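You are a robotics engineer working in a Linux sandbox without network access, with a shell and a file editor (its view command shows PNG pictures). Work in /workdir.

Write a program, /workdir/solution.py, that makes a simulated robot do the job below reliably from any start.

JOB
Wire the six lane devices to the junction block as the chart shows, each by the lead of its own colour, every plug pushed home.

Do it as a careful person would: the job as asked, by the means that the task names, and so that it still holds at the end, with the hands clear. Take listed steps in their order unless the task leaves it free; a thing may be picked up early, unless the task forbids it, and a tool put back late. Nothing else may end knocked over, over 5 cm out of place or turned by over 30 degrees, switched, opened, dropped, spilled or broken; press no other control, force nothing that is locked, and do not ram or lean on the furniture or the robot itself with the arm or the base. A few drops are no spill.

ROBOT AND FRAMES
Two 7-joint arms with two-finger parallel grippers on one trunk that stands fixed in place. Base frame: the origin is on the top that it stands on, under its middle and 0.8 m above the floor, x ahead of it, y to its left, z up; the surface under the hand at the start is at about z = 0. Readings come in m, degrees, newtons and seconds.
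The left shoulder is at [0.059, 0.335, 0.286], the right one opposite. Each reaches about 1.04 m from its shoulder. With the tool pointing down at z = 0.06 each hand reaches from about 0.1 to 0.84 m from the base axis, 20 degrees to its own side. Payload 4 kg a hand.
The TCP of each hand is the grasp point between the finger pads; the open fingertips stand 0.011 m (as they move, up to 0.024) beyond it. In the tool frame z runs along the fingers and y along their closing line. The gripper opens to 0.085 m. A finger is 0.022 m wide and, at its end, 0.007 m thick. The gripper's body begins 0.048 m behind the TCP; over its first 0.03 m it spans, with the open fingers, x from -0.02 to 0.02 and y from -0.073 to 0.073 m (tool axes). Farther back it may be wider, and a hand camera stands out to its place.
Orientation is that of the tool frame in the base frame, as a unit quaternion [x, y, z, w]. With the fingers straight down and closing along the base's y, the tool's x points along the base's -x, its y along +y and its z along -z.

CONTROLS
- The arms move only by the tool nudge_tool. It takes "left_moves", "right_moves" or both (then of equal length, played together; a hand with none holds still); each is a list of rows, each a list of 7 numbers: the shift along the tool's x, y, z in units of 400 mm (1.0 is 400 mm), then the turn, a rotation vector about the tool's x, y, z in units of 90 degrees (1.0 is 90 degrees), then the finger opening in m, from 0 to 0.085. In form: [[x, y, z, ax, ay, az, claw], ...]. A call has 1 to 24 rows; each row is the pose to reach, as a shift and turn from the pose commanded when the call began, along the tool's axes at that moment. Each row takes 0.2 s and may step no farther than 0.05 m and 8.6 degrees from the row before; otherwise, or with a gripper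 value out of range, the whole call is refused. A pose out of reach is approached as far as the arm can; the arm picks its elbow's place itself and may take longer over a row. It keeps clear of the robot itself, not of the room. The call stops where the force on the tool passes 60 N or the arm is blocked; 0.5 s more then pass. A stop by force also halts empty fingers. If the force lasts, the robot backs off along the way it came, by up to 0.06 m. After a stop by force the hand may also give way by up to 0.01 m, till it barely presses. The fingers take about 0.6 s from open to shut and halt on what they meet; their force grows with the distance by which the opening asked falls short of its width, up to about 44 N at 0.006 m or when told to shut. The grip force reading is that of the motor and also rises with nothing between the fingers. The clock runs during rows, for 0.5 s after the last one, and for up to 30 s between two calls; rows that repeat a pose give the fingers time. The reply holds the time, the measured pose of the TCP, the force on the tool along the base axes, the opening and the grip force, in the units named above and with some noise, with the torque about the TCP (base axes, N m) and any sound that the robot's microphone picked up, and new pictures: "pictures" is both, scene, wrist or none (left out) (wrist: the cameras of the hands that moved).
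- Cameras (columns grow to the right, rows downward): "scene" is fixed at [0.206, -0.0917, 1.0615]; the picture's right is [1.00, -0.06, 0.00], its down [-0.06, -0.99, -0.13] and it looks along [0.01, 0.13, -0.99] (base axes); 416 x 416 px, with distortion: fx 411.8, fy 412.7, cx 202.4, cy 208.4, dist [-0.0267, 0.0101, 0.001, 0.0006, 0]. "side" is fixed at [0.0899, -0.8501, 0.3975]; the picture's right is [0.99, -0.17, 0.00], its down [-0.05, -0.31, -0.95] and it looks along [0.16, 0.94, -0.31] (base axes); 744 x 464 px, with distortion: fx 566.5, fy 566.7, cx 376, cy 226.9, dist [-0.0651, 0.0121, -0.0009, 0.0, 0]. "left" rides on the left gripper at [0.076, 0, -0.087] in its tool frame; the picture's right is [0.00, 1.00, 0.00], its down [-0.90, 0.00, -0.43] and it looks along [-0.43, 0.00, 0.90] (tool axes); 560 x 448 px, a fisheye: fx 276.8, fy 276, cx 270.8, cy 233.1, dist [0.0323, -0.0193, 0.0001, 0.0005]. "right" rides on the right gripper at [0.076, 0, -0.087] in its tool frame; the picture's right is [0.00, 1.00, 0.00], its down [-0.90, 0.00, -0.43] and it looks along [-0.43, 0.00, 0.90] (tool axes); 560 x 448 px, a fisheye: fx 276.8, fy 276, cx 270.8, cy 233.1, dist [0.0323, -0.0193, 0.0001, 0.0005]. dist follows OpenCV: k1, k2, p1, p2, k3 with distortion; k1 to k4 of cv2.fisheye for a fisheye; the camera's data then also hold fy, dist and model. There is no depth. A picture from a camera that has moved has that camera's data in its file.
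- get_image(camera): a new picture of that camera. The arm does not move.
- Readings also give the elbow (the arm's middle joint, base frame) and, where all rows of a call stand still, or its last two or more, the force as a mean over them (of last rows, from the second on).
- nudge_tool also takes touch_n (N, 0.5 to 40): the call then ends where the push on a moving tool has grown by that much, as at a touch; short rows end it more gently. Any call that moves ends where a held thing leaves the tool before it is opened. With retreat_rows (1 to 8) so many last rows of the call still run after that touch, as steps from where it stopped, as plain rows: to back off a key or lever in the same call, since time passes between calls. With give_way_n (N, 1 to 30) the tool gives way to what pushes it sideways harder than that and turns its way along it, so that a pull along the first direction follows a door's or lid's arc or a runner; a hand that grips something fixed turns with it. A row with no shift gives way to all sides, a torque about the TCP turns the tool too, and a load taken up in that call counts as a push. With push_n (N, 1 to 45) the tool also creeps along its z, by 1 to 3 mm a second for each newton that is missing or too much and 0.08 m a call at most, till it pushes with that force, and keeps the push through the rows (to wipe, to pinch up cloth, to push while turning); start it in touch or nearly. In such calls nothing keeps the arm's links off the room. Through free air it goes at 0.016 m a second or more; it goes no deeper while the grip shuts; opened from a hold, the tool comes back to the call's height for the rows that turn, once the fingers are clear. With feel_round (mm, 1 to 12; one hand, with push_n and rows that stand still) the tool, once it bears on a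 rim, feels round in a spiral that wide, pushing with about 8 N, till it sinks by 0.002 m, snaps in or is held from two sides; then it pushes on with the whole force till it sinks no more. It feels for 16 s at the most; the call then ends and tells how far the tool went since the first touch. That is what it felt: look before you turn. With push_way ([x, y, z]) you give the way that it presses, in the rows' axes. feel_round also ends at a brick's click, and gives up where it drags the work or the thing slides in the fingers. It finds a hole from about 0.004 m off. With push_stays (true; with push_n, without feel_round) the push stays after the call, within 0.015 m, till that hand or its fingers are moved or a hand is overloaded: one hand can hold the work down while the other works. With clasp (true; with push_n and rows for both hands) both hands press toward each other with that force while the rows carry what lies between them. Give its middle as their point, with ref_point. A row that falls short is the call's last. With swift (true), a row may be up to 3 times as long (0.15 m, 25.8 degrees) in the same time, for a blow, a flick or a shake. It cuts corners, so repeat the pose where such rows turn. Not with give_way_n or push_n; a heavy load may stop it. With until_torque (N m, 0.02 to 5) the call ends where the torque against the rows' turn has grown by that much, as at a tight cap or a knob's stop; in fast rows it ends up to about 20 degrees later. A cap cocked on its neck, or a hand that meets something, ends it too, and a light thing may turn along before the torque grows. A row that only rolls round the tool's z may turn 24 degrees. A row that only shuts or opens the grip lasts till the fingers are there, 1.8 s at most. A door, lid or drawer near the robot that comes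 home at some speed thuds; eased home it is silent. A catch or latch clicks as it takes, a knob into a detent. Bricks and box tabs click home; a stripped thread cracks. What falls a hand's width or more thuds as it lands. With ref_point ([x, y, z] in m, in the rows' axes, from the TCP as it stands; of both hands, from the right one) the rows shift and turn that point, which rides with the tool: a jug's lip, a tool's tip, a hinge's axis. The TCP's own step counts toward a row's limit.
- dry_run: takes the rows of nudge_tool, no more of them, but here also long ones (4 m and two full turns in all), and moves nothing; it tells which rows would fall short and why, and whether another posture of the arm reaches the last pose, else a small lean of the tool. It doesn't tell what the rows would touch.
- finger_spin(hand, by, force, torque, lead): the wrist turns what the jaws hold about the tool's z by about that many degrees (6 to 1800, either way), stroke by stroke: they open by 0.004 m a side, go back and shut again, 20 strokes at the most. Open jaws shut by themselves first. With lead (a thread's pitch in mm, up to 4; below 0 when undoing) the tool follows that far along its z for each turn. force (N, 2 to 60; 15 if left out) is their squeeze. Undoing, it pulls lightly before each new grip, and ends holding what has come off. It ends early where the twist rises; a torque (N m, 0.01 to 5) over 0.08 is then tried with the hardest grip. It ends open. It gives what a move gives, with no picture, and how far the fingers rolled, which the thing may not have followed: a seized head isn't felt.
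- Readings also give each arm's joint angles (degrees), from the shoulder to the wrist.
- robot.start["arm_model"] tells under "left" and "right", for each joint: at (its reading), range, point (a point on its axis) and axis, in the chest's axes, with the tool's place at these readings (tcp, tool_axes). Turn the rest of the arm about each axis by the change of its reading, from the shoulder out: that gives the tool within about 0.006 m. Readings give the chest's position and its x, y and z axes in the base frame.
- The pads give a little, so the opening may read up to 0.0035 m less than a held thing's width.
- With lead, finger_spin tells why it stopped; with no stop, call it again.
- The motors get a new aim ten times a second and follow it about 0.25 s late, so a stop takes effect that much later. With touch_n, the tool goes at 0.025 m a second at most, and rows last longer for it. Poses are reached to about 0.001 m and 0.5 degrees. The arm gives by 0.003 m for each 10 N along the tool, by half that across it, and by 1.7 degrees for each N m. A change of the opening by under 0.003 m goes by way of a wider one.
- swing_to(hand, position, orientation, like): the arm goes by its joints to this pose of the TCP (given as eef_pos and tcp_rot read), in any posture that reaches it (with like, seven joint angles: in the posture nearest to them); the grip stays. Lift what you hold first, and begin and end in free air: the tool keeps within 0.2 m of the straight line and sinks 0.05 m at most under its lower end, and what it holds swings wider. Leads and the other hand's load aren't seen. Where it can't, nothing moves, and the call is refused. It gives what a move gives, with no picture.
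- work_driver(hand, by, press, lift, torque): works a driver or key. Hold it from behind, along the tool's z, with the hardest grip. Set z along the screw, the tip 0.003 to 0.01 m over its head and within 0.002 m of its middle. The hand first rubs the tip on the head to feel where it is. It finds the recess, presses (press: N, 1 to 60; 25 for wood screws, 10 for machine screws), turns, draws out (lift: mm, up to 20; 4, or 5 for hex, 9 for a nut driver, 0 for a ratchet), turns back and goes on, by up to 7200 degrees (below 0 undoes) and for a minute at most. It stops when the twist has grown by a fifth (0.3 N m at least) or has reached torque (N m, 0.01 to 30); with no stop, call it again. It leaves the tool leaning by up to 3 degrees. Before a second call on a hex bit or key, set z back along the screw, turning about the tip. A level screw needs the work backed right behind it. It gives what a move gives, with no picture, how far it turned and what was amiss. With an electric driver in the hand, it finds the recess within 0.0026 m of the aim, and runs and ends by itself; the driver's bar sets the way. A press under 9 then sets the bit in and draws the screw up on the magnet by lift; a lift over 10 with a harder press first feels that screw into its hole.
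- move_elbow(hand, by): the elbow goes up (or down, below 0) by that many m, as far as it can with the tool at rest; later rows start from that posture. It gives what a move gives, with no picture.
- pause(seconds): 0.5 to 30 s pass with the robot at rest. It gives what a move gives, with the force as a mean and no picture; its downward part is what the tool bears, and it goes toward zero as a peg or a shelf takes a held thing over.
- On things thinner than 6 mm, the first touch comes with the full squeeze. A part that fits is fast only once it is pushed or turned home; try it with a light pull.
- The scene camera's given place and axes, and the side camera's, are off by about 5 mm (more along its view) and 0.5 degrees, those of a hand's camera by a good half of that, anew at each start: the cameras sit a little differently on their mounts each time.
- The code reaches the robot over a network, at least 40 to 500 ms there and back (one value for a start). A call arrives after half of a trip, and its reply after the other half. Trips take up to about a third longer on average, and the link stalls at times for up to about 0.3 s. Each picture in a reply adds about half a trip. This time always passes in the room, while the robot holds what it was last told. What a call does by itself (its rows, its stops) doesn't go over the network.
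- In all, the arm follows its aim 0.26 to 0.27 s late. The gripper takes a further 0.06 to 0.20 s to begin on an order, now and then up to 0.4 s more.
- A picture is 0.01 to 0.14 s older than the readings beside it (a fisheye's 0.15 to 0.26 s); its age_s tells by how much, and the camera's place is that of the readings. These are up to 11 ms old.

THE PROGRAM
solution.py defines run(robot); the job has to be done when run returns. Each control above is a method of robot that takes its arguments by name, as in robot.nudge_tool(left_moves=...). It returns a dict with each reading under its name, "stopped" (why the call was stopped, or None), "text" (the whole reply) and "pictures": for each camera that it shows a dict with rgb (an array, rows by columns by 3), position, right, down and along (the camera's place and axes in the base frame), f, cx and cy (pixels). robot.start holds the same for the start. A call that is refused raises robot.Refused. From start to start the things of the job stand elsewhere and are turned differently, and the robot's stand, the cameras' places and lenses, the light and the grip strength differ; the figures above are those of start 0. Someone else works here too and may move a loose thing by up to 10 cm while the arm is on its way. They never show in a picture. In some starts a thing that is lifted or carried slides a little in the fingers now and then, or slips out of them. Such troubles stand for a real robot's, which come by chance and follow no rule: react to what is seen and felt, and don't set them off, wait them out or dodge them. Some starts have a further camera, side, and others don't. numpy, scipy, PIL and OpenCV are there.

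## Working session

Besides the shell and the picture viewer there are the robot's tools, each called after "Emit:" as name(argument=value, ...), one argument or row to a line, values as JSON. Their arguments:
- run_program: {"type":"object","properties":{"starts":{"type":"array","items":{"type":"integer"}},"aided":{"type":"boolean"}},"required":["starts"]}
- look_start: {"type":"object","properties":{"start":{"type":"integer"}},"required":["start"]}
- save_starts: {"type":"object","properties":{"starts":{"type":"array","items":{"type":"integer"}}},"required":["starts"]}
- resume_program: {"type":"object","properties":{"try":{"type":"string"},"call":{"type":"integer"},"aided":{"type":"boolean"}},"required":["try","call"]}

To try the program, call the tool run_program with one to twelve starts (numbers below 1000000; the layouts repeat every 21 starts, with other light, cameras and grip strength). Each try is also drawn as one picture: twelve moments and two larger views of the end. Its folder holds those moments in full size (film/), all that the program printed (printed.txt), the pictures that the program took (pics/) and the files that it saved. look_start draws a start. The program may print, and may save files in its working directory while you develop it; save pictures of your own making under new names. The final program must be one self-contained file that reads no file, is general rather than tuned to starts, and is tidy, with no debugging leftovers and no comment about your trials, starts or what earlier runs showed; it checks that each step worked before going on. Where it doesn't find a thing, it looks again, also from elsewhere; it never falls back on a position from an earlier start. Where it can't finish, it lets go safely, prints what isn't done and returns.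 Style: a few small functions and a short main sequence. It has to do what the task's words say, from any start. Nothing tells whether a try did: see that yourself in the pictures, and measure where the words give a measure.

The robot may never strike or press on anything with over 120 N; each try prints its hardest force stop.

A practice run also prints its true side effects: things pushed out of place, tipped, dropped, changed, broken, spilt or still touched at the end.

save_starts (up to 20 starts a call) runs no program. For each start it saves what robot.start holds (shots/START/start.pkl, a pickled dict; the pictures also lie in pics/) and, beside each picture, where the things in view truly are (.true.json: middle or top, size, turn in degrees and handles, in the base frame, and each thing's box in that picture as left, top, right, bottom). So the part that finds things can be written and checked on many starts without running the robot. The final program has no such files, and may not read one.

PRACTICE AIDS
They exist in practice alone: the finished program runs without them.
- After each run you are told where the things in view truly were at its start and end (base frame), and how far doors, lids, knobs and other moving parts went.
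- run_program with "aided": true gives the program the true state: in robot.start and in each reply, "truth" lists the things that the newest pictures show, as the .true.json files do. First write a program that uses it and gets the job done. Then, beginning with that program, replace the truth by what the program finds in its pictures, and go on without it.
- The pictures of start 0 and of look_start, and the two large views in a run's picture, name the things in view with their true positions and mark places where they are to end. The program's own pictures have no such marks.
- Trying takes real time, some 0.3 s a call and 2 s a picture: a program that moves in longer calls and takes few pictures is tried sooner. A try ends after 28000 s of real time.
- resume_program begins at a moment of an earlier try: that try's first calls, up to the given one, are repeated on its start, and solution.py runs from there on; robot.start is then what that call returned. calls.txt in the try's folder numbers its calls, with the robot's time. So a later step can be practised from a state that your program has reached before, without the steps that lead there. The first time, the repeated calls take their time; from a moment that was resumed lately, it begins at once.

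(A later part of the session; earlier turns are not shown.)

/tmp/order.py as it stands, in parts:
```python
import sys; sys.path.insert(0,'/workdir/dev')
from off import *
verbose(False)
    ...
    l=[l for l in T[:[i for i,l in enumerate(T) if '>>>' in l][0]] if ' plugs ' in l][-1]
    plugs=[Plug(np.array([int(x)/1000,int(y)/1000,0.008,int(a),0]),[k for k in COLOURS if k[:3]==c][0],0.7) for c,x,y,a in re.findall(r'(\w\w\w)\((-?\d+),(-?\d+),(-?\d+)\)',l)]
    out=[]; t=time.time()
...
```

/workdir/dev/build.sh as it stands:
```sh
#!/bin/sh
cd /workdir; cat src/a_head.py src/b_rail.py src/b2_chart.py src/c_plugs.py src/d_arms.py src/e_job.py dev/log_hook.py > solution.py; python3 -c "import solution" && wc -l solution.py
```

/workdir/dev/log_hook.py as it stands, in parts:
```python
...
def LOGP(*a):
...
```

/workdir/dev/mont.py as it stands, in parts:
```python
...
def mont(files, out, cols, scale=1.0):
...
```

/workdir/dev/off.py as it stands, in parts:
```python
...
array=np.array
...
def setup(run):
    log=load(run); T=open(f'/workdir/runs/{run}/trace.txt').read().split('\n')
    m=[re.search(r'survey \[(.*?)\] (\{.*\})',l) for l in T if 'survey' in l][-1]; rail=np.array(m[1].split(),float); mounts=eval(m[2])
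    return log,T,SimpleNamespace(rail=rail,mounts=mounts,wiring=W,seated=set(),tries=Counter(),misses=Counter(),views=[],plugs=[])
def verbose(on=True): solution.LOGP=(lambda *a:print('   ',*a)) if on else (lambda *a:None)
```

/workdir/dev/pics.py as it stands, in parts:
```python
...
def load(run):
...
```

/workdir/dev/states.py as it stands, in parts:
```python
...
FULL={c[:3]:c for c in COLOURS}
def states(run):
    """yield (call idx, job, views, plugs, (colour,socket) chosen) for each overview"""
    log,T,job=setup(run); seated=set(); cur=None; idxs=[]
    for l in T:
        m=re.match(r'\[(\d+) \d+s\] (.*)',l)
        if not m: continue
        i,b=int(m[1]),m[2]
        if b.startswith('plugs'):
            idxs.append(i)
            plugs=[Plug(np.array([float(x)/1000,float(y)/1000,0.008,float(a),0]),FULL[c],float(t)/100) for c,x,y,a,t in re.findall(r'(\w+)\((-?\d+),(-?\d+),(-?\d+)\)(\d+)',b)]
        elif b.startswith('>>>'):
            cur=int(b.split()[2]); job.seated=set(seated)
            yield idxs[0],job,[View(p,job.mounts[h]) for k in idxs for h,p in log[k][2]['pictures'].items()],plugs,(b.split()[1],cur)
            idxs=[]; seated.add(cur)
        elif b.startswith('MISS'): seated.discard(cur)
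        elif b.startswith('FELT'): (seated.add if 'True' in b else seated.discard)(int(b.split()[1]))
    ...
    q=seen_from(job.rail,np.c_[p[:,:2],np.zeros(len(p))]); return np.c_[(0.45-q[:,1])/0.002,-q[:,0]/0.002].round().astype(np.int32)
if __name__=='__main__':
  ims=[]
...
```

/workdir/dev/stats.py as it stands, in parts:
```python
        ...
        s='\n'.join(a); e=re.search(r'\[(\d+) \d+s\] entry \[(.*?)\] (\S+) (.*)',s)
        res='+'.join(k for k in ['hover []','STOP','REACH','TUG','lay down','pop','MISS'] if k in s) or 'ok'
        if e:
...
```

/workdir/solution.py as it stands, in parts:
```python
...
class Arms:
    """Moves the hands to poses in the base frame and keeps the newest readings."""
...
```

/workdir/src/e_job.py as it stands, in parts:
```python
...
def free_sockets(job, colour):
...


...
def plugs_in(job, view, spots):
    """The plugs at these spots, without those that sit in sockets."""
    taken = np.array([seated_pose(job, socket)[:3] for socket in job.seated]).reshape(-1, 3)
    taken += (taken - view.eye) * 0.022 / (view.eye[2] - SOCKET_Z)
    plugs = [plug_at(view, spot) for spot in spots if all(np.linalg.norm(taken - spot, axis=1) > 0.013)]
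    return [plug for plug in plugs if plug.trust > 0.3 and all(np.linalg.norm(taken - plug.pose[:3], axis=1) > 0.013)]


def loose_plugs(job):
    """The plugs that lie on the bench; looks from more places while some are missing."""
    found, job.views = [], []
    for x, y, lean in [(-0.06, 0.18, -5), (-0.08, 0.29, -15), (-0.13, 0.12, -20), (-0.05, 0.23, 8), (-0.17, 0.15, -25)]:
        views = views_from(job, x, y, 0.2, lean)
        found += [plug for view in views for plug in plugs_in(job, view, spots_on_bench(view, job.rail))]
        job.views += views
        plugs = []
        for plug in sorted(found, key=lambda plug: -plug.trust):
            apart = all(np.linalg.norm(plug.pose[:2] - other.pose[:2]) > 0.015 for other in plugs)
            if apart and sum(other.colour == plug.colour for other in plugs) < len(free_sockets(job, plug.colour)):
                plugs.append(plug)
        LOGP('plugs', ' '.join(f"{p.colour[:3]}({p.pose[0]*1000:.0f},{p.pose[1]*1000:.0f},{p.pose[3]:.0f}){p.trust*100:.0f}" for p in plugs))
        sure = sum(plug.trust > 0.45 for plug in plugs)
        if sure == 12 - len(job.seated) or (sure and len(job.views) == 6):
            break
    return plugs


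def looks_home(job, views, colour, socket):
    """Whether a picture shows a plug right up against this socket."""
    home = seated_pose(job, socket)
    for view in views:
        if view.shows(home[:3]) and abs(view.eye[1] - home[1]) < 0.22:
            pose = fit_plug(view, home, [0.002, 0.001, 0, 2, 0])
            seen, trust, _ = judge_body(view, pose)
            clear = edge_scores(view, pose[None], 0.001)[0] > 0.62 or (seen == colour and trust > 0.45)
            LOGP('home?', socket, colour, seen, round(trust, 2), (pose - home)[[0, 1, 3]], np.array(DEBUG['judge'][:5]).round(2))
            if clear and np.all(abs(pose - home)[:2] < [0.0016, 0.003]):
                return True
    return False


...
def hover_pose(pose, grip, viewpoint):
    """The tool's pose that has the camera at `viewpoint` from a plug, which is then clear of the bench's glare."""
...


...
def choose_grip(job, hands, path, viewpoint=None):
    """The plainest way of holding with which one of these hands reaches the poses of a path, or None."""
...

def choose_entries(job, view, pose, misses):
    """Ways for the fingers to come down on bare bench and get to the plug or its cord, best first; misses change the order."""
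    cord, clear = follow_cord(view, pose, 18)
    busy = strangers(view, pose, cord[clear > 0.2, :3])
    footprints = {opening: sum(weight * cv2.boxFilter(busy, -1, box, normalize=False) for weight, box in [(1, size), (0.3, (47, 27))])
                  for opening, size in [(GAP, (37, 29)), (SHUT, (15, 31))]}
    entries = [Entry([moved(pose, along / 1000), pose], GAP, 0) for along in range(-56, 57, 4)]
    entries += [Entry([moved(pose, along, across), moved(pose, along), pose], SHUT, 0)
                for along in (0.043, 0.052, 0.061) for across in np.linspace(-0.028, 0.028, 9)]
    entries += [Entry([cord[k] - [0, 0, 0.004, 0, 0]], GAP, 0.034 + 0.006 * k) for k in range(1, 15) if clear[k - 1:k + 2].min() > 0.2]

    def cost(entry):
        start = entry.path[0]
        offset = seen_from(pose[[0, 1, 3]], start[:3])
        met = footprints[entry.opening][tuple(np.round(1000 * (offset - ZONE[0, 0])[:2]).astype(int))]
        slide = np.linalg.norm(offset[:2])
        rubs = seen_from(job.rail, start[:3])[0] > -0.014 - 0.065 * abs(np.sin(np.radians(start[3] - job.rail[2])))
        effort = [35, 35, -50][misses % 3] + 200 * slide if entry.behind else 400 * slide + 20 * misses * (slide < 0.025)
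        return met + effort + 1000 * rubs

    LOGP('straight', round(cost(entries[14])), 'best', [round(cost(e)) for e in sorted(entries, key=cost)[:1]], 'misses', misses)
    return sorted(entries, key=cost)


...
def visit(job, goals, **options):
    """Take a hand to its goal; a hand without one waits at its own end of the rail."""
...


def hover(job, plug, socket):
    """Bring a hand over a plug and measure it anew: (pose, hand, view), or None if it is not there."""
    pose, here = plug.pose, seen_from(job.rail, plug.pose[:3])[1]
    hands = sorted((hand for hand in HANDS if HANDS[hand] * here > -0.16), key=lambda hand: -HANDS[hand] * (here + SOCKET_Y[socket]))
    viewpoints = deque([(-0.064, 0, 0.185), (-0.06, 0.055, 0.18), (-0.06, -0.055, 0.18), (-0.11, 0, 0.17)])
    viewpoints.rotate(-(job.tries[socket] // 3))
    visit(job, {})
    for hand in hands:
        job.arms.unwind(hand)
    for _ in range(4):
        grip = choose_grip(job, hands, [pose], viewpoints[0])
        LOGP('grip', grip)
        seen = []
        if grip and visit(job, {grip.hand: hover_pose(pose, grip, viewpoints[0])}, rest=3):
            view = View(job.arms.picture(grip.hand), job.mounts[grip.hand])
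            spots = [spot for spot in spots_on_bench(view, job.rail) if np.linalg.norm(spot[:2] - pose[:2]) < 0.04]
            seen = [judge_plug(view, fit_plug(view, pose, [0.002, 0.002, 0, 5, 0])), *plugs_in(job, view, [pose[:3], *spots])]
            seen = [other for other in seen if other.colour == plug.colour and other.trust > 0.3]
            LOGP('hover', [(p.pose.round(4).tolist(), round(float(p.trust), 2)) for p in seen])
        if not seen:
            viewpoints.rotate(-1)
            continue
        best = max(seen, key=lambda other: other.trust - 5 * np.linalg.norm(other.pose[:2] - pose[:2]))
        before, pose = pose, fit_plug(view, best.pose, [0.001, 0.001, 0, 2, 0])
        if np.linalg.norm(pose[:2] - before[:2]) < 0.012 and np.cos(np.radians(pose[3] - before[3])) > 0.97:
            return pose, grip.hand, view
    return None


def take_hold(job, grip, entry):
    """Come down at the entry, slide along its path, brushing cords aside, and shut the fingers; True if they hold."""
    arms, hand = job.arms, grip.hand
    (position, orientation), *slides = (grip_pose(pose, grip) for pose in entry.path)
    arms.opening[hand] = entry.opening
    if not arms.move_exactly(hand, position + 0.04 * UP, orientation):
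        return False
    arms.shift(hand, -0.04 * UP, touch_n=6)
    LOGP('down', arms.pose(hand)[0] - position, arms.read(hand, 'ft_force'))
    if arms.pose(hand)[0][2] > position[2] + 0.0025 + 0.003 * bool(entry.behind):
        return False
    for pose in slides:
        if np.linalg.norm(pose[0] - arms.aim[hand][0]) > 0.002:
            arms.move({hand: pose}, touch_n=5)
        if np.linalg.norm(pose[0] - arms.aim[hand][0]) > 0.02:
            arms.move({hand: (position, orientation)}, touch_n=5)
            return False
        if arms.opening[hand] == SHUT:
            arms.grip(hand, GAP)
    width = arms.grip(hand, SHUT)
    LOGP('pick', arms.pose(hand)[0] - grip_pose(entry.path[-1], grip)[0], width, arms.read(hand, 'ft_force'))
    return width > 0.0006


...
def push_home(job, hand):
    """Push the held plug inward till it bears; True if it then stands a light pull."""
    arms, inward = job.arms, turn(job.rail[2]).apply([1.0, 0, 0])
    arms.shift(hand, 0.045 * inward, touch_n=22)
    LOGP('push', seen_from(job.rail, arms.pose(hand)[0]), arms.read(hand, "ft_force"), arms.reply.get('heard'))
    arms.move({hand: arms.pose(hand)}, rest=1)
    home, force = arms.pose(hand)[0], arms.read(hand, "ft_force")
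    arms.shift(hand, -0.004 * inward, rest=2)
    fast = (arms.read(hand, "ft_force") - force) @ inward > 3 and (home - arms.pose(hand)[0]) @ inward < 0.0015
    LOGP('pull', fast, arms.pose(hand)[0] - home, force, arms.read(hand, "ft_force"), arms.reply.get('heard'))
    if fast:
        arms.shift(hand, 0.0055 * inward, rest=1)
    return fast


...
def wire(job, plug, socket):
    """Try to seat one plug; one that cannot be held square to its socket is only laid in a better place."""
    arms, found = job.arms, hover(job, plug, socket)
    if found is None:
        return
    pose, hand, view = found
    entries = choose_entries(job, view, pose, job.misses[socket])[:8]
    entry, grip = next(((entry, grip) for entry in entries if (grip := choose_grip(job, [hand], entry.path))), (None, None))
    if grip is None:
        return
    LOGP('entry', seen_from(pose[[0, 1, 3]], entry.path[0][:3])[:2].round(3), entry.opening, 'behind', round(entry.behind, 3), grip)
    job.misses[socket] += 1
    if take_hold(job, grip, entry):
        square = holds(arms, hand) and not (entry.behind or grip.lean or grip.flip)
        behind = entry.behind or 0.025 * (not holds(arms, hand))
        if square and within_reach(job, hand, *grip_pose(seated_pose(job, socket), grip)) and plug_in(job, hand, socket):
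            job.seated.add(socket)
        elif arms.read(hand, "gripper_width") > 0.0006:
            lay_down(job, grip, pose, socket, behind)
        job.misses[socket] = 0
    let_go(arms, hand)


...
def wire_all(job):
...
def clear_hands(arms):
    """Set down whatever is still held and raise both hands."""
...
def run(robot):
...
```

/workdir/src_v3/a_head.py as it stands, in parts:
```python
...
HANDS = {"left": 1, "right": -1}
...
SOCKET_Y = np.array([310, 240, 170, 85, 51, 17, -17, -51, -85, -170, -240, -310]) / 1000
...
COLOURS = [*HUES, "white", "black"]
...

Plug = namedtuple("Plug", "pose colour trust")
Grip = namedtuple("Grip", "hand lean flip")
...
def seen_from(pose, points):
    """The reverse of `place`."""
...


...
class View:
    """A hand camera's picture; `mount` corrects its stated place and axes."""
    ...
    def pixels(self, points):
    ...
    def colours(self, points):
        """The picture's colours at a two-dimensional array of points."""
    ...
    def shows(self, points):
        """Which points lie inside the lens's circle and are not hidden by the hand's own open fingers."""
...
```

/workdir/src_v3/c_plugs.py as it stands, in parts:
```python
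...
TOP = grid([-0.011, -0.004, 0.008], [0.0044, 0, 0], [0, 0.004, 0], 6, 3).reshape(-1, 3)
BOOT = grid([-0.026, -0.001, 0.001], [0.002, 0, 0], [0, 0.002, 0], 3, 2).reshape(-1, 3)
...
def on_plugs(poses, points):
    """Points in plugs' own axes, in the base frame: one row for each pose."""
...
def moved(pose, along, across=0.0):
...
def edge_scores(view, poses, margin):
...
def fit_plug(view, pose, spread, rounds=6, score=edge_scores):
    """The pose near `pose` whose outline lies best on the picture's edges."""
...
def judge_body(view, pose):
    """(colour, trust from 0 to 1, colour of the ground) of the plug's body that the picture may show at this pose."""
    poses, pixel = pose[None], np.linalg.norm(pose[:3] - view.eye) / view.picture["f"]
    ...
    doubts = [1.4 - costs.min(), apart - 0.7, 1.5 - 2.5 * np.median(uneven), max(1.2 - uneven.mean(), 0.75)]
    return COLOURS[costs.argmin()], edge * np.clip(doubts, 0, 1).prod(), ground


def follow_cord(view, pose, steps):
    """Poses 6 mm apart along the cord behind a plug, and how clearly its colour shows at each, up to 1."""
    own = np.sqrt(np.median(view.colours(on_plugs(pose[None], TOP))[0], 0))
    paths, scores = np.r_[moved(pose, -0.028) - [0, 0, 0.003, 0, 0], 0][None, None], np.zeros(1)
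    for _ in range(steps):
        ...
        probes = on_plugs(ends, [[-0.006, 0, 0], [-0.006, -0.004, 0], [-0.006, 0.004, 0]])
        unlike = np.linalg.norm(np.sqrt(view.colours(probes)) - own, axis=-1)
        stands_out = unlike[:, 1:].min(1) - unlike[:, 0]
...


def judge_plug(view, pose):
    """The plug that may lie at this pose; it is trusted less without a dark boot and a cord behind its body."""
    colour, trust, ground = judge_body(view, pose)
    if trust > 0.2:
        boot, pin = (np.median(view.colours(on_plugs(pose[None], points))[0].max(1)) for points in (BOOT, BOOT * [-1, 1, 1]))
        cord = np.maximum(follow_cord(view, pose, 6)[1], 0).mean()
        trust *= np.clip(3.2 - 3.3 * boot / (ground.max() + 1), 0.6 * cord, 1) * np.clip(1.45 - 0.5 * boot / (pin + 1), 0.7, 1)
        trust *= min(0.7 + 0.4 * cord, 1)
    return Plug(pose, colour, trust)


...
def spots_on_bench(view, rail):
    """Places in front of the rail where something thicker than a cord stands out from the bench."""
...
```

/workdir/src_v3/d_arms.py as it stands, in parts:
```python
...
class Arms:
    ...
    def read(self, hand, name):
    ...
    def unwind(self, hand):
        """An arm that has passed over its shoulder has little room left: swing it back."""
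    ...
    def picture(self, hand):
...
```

View /tmp/m1.png

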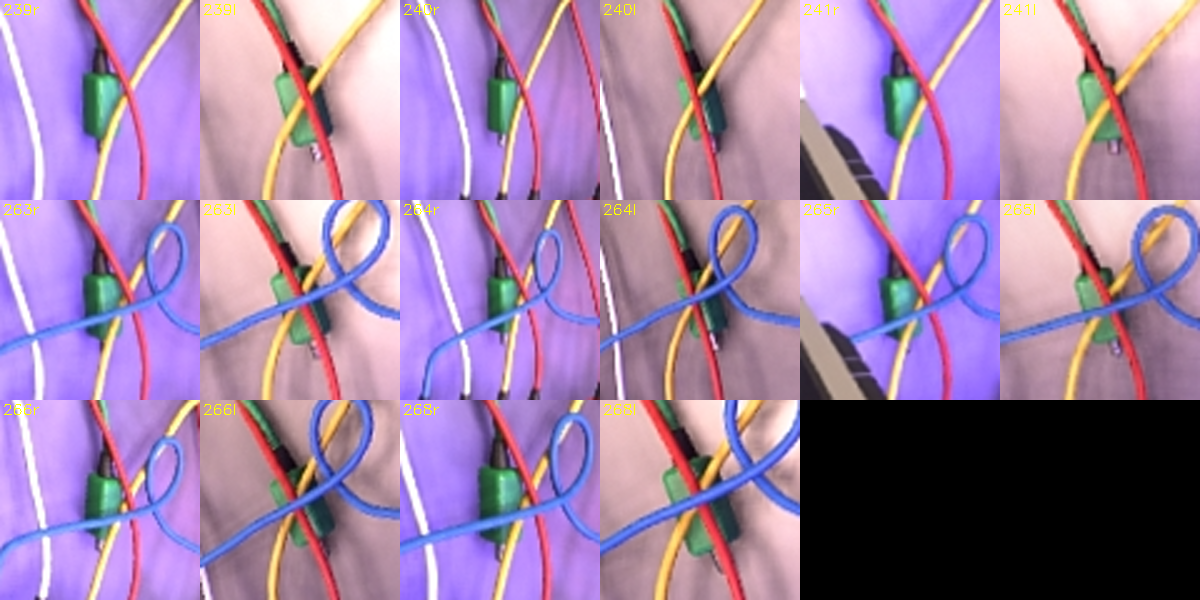

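```bash
cd /workdir && cp -r src src_v4 && python3 - <<'E'
def edit(f,*pairs):
    s=open(f).read()
    for a,b in pairs:
        assert s.count(a)==1,(s.count(a),a)
        s=s.replace(a,b)
    open(f,'w').write(s)
open('dev/edit.py','w').write('''def edit(f,*pairs):
    f='/workdir/src/'+f; s=open(f).read()
    for a,b in pairs:
        assert s.count(a)==1,(s.count(a),a)
        s=s.replace(a,b)
    open(f,'w').write(s)
def between(f,a,b,new):
    f='/workdir/src/'+f; s=open(f).read(); i=s.index(a); j=s.index(b,i) if b else len(s)
    open(f,'w').write(s[:i]+new+s[j:])
''')
edit('src/a_head.py',('"pose colour trust"','"pose colour rgb trust"'))
edit('src/c_plugs.py',
('''    """(colour, trust from 0 to 1, colour of the ground) of the plug's body that the picture may show at this pose."""''',
 '''    """The plug whose body the picture may show at this pose, with a trust from 0 to 1, and the ground's colour."""'''),
("    return COLOURS[costs.argmin()], edge * np.clip(doubts, 0, 1).prod(), ground","    return Plug(pose, COLOURS[costs.argmin()], body, edge * np.clip(doubts, 0, 1).prod()), ground"),
("def follow_cord(view, pose, steps):","def follow_cord(view, plug, steps):"),
('''    own = np.sqrt(np.median(view.colours(on_plugs(pose[None], TOP))[0], 0))
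    paths, scores = np.r_[moved(pose, -0.028)''','''    paths, scores = np.r_[moved(plug.pose, -0.028)'''),
("np.sqrt(view.colours(probes)) - own,","np.sqrt(view.colours(probes)) - np.sqrt(plug.rgb),"),
('''    colour, trust, ground = judge_body(view, pose)
    if trust > 0.2:
        boot, pin = (np.median(view.colours(on_plugs(pose[None], points))[0].max(1)) for points in (BOOT, BOOT * [-1, 1, 1]))
        cord = np.maximum(follow_cord(view, pose, 6)[1], 0).mean()
        trust *= np.clip(3.2 - 3.3 * boot / (ground.max() + 1), 0.6 * cord, 1) * np.clip(1.45 - 0.5 * boot / (pin + 1), 0.7, 1)
        trust *= min(0.7 + 0.4 * cord, 1)
    return Plug(pose, colour, trust)
''','''    plug, ground = judge_body(view, pose)
    if plug.trust < 0.1:
        return plug
    boot, pin = (np.median(view.colours(on_plugs(pose[None], points))[0].max(1)) for points in (BOOT, BOOT * [-1, 1, 1]))
    cord = np.maximum(follow_cord(view, plug, 6)[1], 0).mean()
    doubts = [3.2 - 3.3 * boot / (ground.max() + 1), 1.45 - 0.5 * boot / (pin + 1), 0.7 + 0.4 * cord]
    return plug._replace(trust=plug.trust * np.clip(doubts, [0.6 * cord, 0.7, 0], 1).prod())
'''))
edit('src/e_job.py',
("plug.trust > 0.3 and all(np.linalg.norm(taken","plug.trust > 0.1 and all(np.linalg.norm(taken"),
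('''def loose_plugs(job):''','''def alike(first, second, reach=0.006):
    return np.linalg.norm(first[:2] - second[:2]) < reach and np.cos(np.radians(first[3] - second[3])) > 0.96


def pooled(job, sightings):
    """The likeliest plugs from each picture's sightings: one that is half hidden counts if several pictures agree on it."""
    def doubt(plug, seen):
        return 1 - max((other.trust for other in seen if other.colour == plug.colour and alike(other.pose, plug.pose)), default=0)

    ranked = [plug._replace(trust=1 - np.prod([doubt(plug, seen) for seen in sightings]))
              for plug in sorted(sum(sightings, []), key=lambda plug: -plug.trust)]
    plugs = []
    for plug in sorted(ranked, key=lambda plug: -plug.trust):
        apart = all(np.linalg.norm(plug.pose[:2] - other.pose[:2]) > 0.015 for other in plugs)
        wanted = len(free_sockets(job, plug.colour)) - sum(other.colour == plug.colour for other in plugs)
        if plug.trust > 0.3 and apart and wanted:
            plugs.append(plug)
    return plugs


def loose_plugs(job):'''),
("    found, job.views = [], []","    sightings, job.views = [], []"),
('''        found += [plug for view in views for plug in plugs_in(job, view, spots_on_bench(view, job.rail))]
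        job.views += views
        plugs = []
        for plug in sorted(found, key=lambda plug: -plug.trust):
            apart = all(np.linalg.norm(plug.pose[:2] - other.pose[:2]) > 0.015 for other in plugs)
            if apart and sum(other.colour == plug.colour for other in plugs) < len(free_sockets(job, plug.colour)):
                plugs.append(plug)
''','''        sightings += [plugs_in(job, view, spots_on_bench(view, job.rail)) for view in views]
        job.views += views
        plugs = pooled(job, sightings)
'''),
('''            seen, trust, _ = judge_body(view, pose)
            clear = edge_scores(view, pose[None], 0.001)[0] > 0.62 or (seen == colour and trust > 0.45)
            LOGP('home?', socket, colour, seen, round(trust, 2),''','''            seen = judge_body(view, pose)[0]
            clear = edge_scores(view, pose[None], 0.001)[0] > 0.62 or (seen.colour == colour and seen.trust > 0.45)
            LOGP('home?', socket, colour, seen.colour, round(seen.trust, 2),'''),
('''def choose_entries(job, view, pose, misses):''','''def choose_entries(job, view, plug, misses):'''),
('''    cord, clear = follow_cord(view, pose, 18)
''','''    pose, (cord, clear) = plug.pose, follow_cord(view, plug, 18)
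'''),
('''    pose, hand, view = found
    entries = choose_entries(job, view, pose, job.misses[socket])[:8]''','''    plug, hand, view = found
    pose, entries = plug.pose, choose_entries(job, view, plug, job.misses[socket])[:8]'''),
('''    fast = (arms.read(hand, "ft_force") - force) @ inward > 3 and (home - arms.pose(hand)[0]) @ inward < 0.0015''',
 '''    fast = (home - arms.pose(hand)[0]) @ inward < 0.0023'''),
('''    home, force = arms.pose(hand)[0], arms.read(hand, "ft_force")
''','''    home = arms.pose(hand)[0]
    force = arms.read(hand, "ft_force")   # LOGP
'''),
)
E
sh dev/build.sh; sed -i 's/FULL\[c\],float(t)/FULL[c],None,float(t)/' dev/states.py; sed -i 's/\[0\],0.7)/[0],None,0.7)/' /tmp/order.py; nproc
cat > dev/pool.py <<'E'
import sys,pickle,os; sys.path.insert(0,'/workdir/dev')
from off import *
from states import states
from multiprocessing import Pool
def one(run):
    verbose(False); out=[]; ims=[]
    for i,job,views,old,ch in states(run):
        if len(views)<=2 and min(p.trust for p in old)>0.6 and len(job.seated)%3: continue
        s=[plugs_in(job,v,spots_on_bench(v,job.rail)) for v in views]; new=pooled(job,s)
        for tag,A,B in (('new',new,old),('lost',old,new)):
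            for p in A:
                if not any(q.colour==p.colour and np.linalg.norm(q.pose[:2]-p.pose[:2])<0.008 and np.cos(np.radians(q.pose[3]-p.pose[3]))>0.8 for q in B):
                    v=min([v for v in views if v.shows(p.pose[:3])] or views,key=lambda v:np.linalg.norm(v.eye-p.pose[:3]))
                    u=v.pixels(p.pose[:3]).astype(int); im=np.pad(v.picture['rgb'],((60,60),(60,60),(0,0)))[u[1]+20:u[1]+100,u[0]+20:u[0]+100,::-1]; im=cv2.resize(im,None,fx=2,fy=2,interpolation=cv2.INTER_CUBIC)
                    a,b=((v.pixels(on_plugs(p.pose[None],[[0,0,0],[0.02,0,0]])[0])-u+40)*2).astype(int); cv2.arrowedLine(im,tuple(map(int,a)),tuple(map(int,b)),(255,0,255),1)
                    cv2.putText(im,f'{run[1:3]}.{run[-2:]} {i} n{len(views)}',(2,12),0,0.42,(0,255,255),1); cv2.putText(im,f'{tag} {p.colour} {p.trust:.2f}',(2,155),0,0.45,(0,255,255),1); ims.append(im)
    return ims
if __name__=='__main__':
    with Pool(os.cpu_count()) as P: ims=sum(P.map(one,sys.argv[1:],1),[])
    print(len(ims)); mont(ims[:64],'/tmp/m1.png',8,1)
E
time OMP_NUM_THREADS=1 python3 dev/pool.py $(cd runs; ls -d 010* 011* 013_start47 013_start52 014*)
```

```text
969 solution.py
2
Still running in the background as job /tmp/bash_jobs.1000/379807cd584c (pid 4295).
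```

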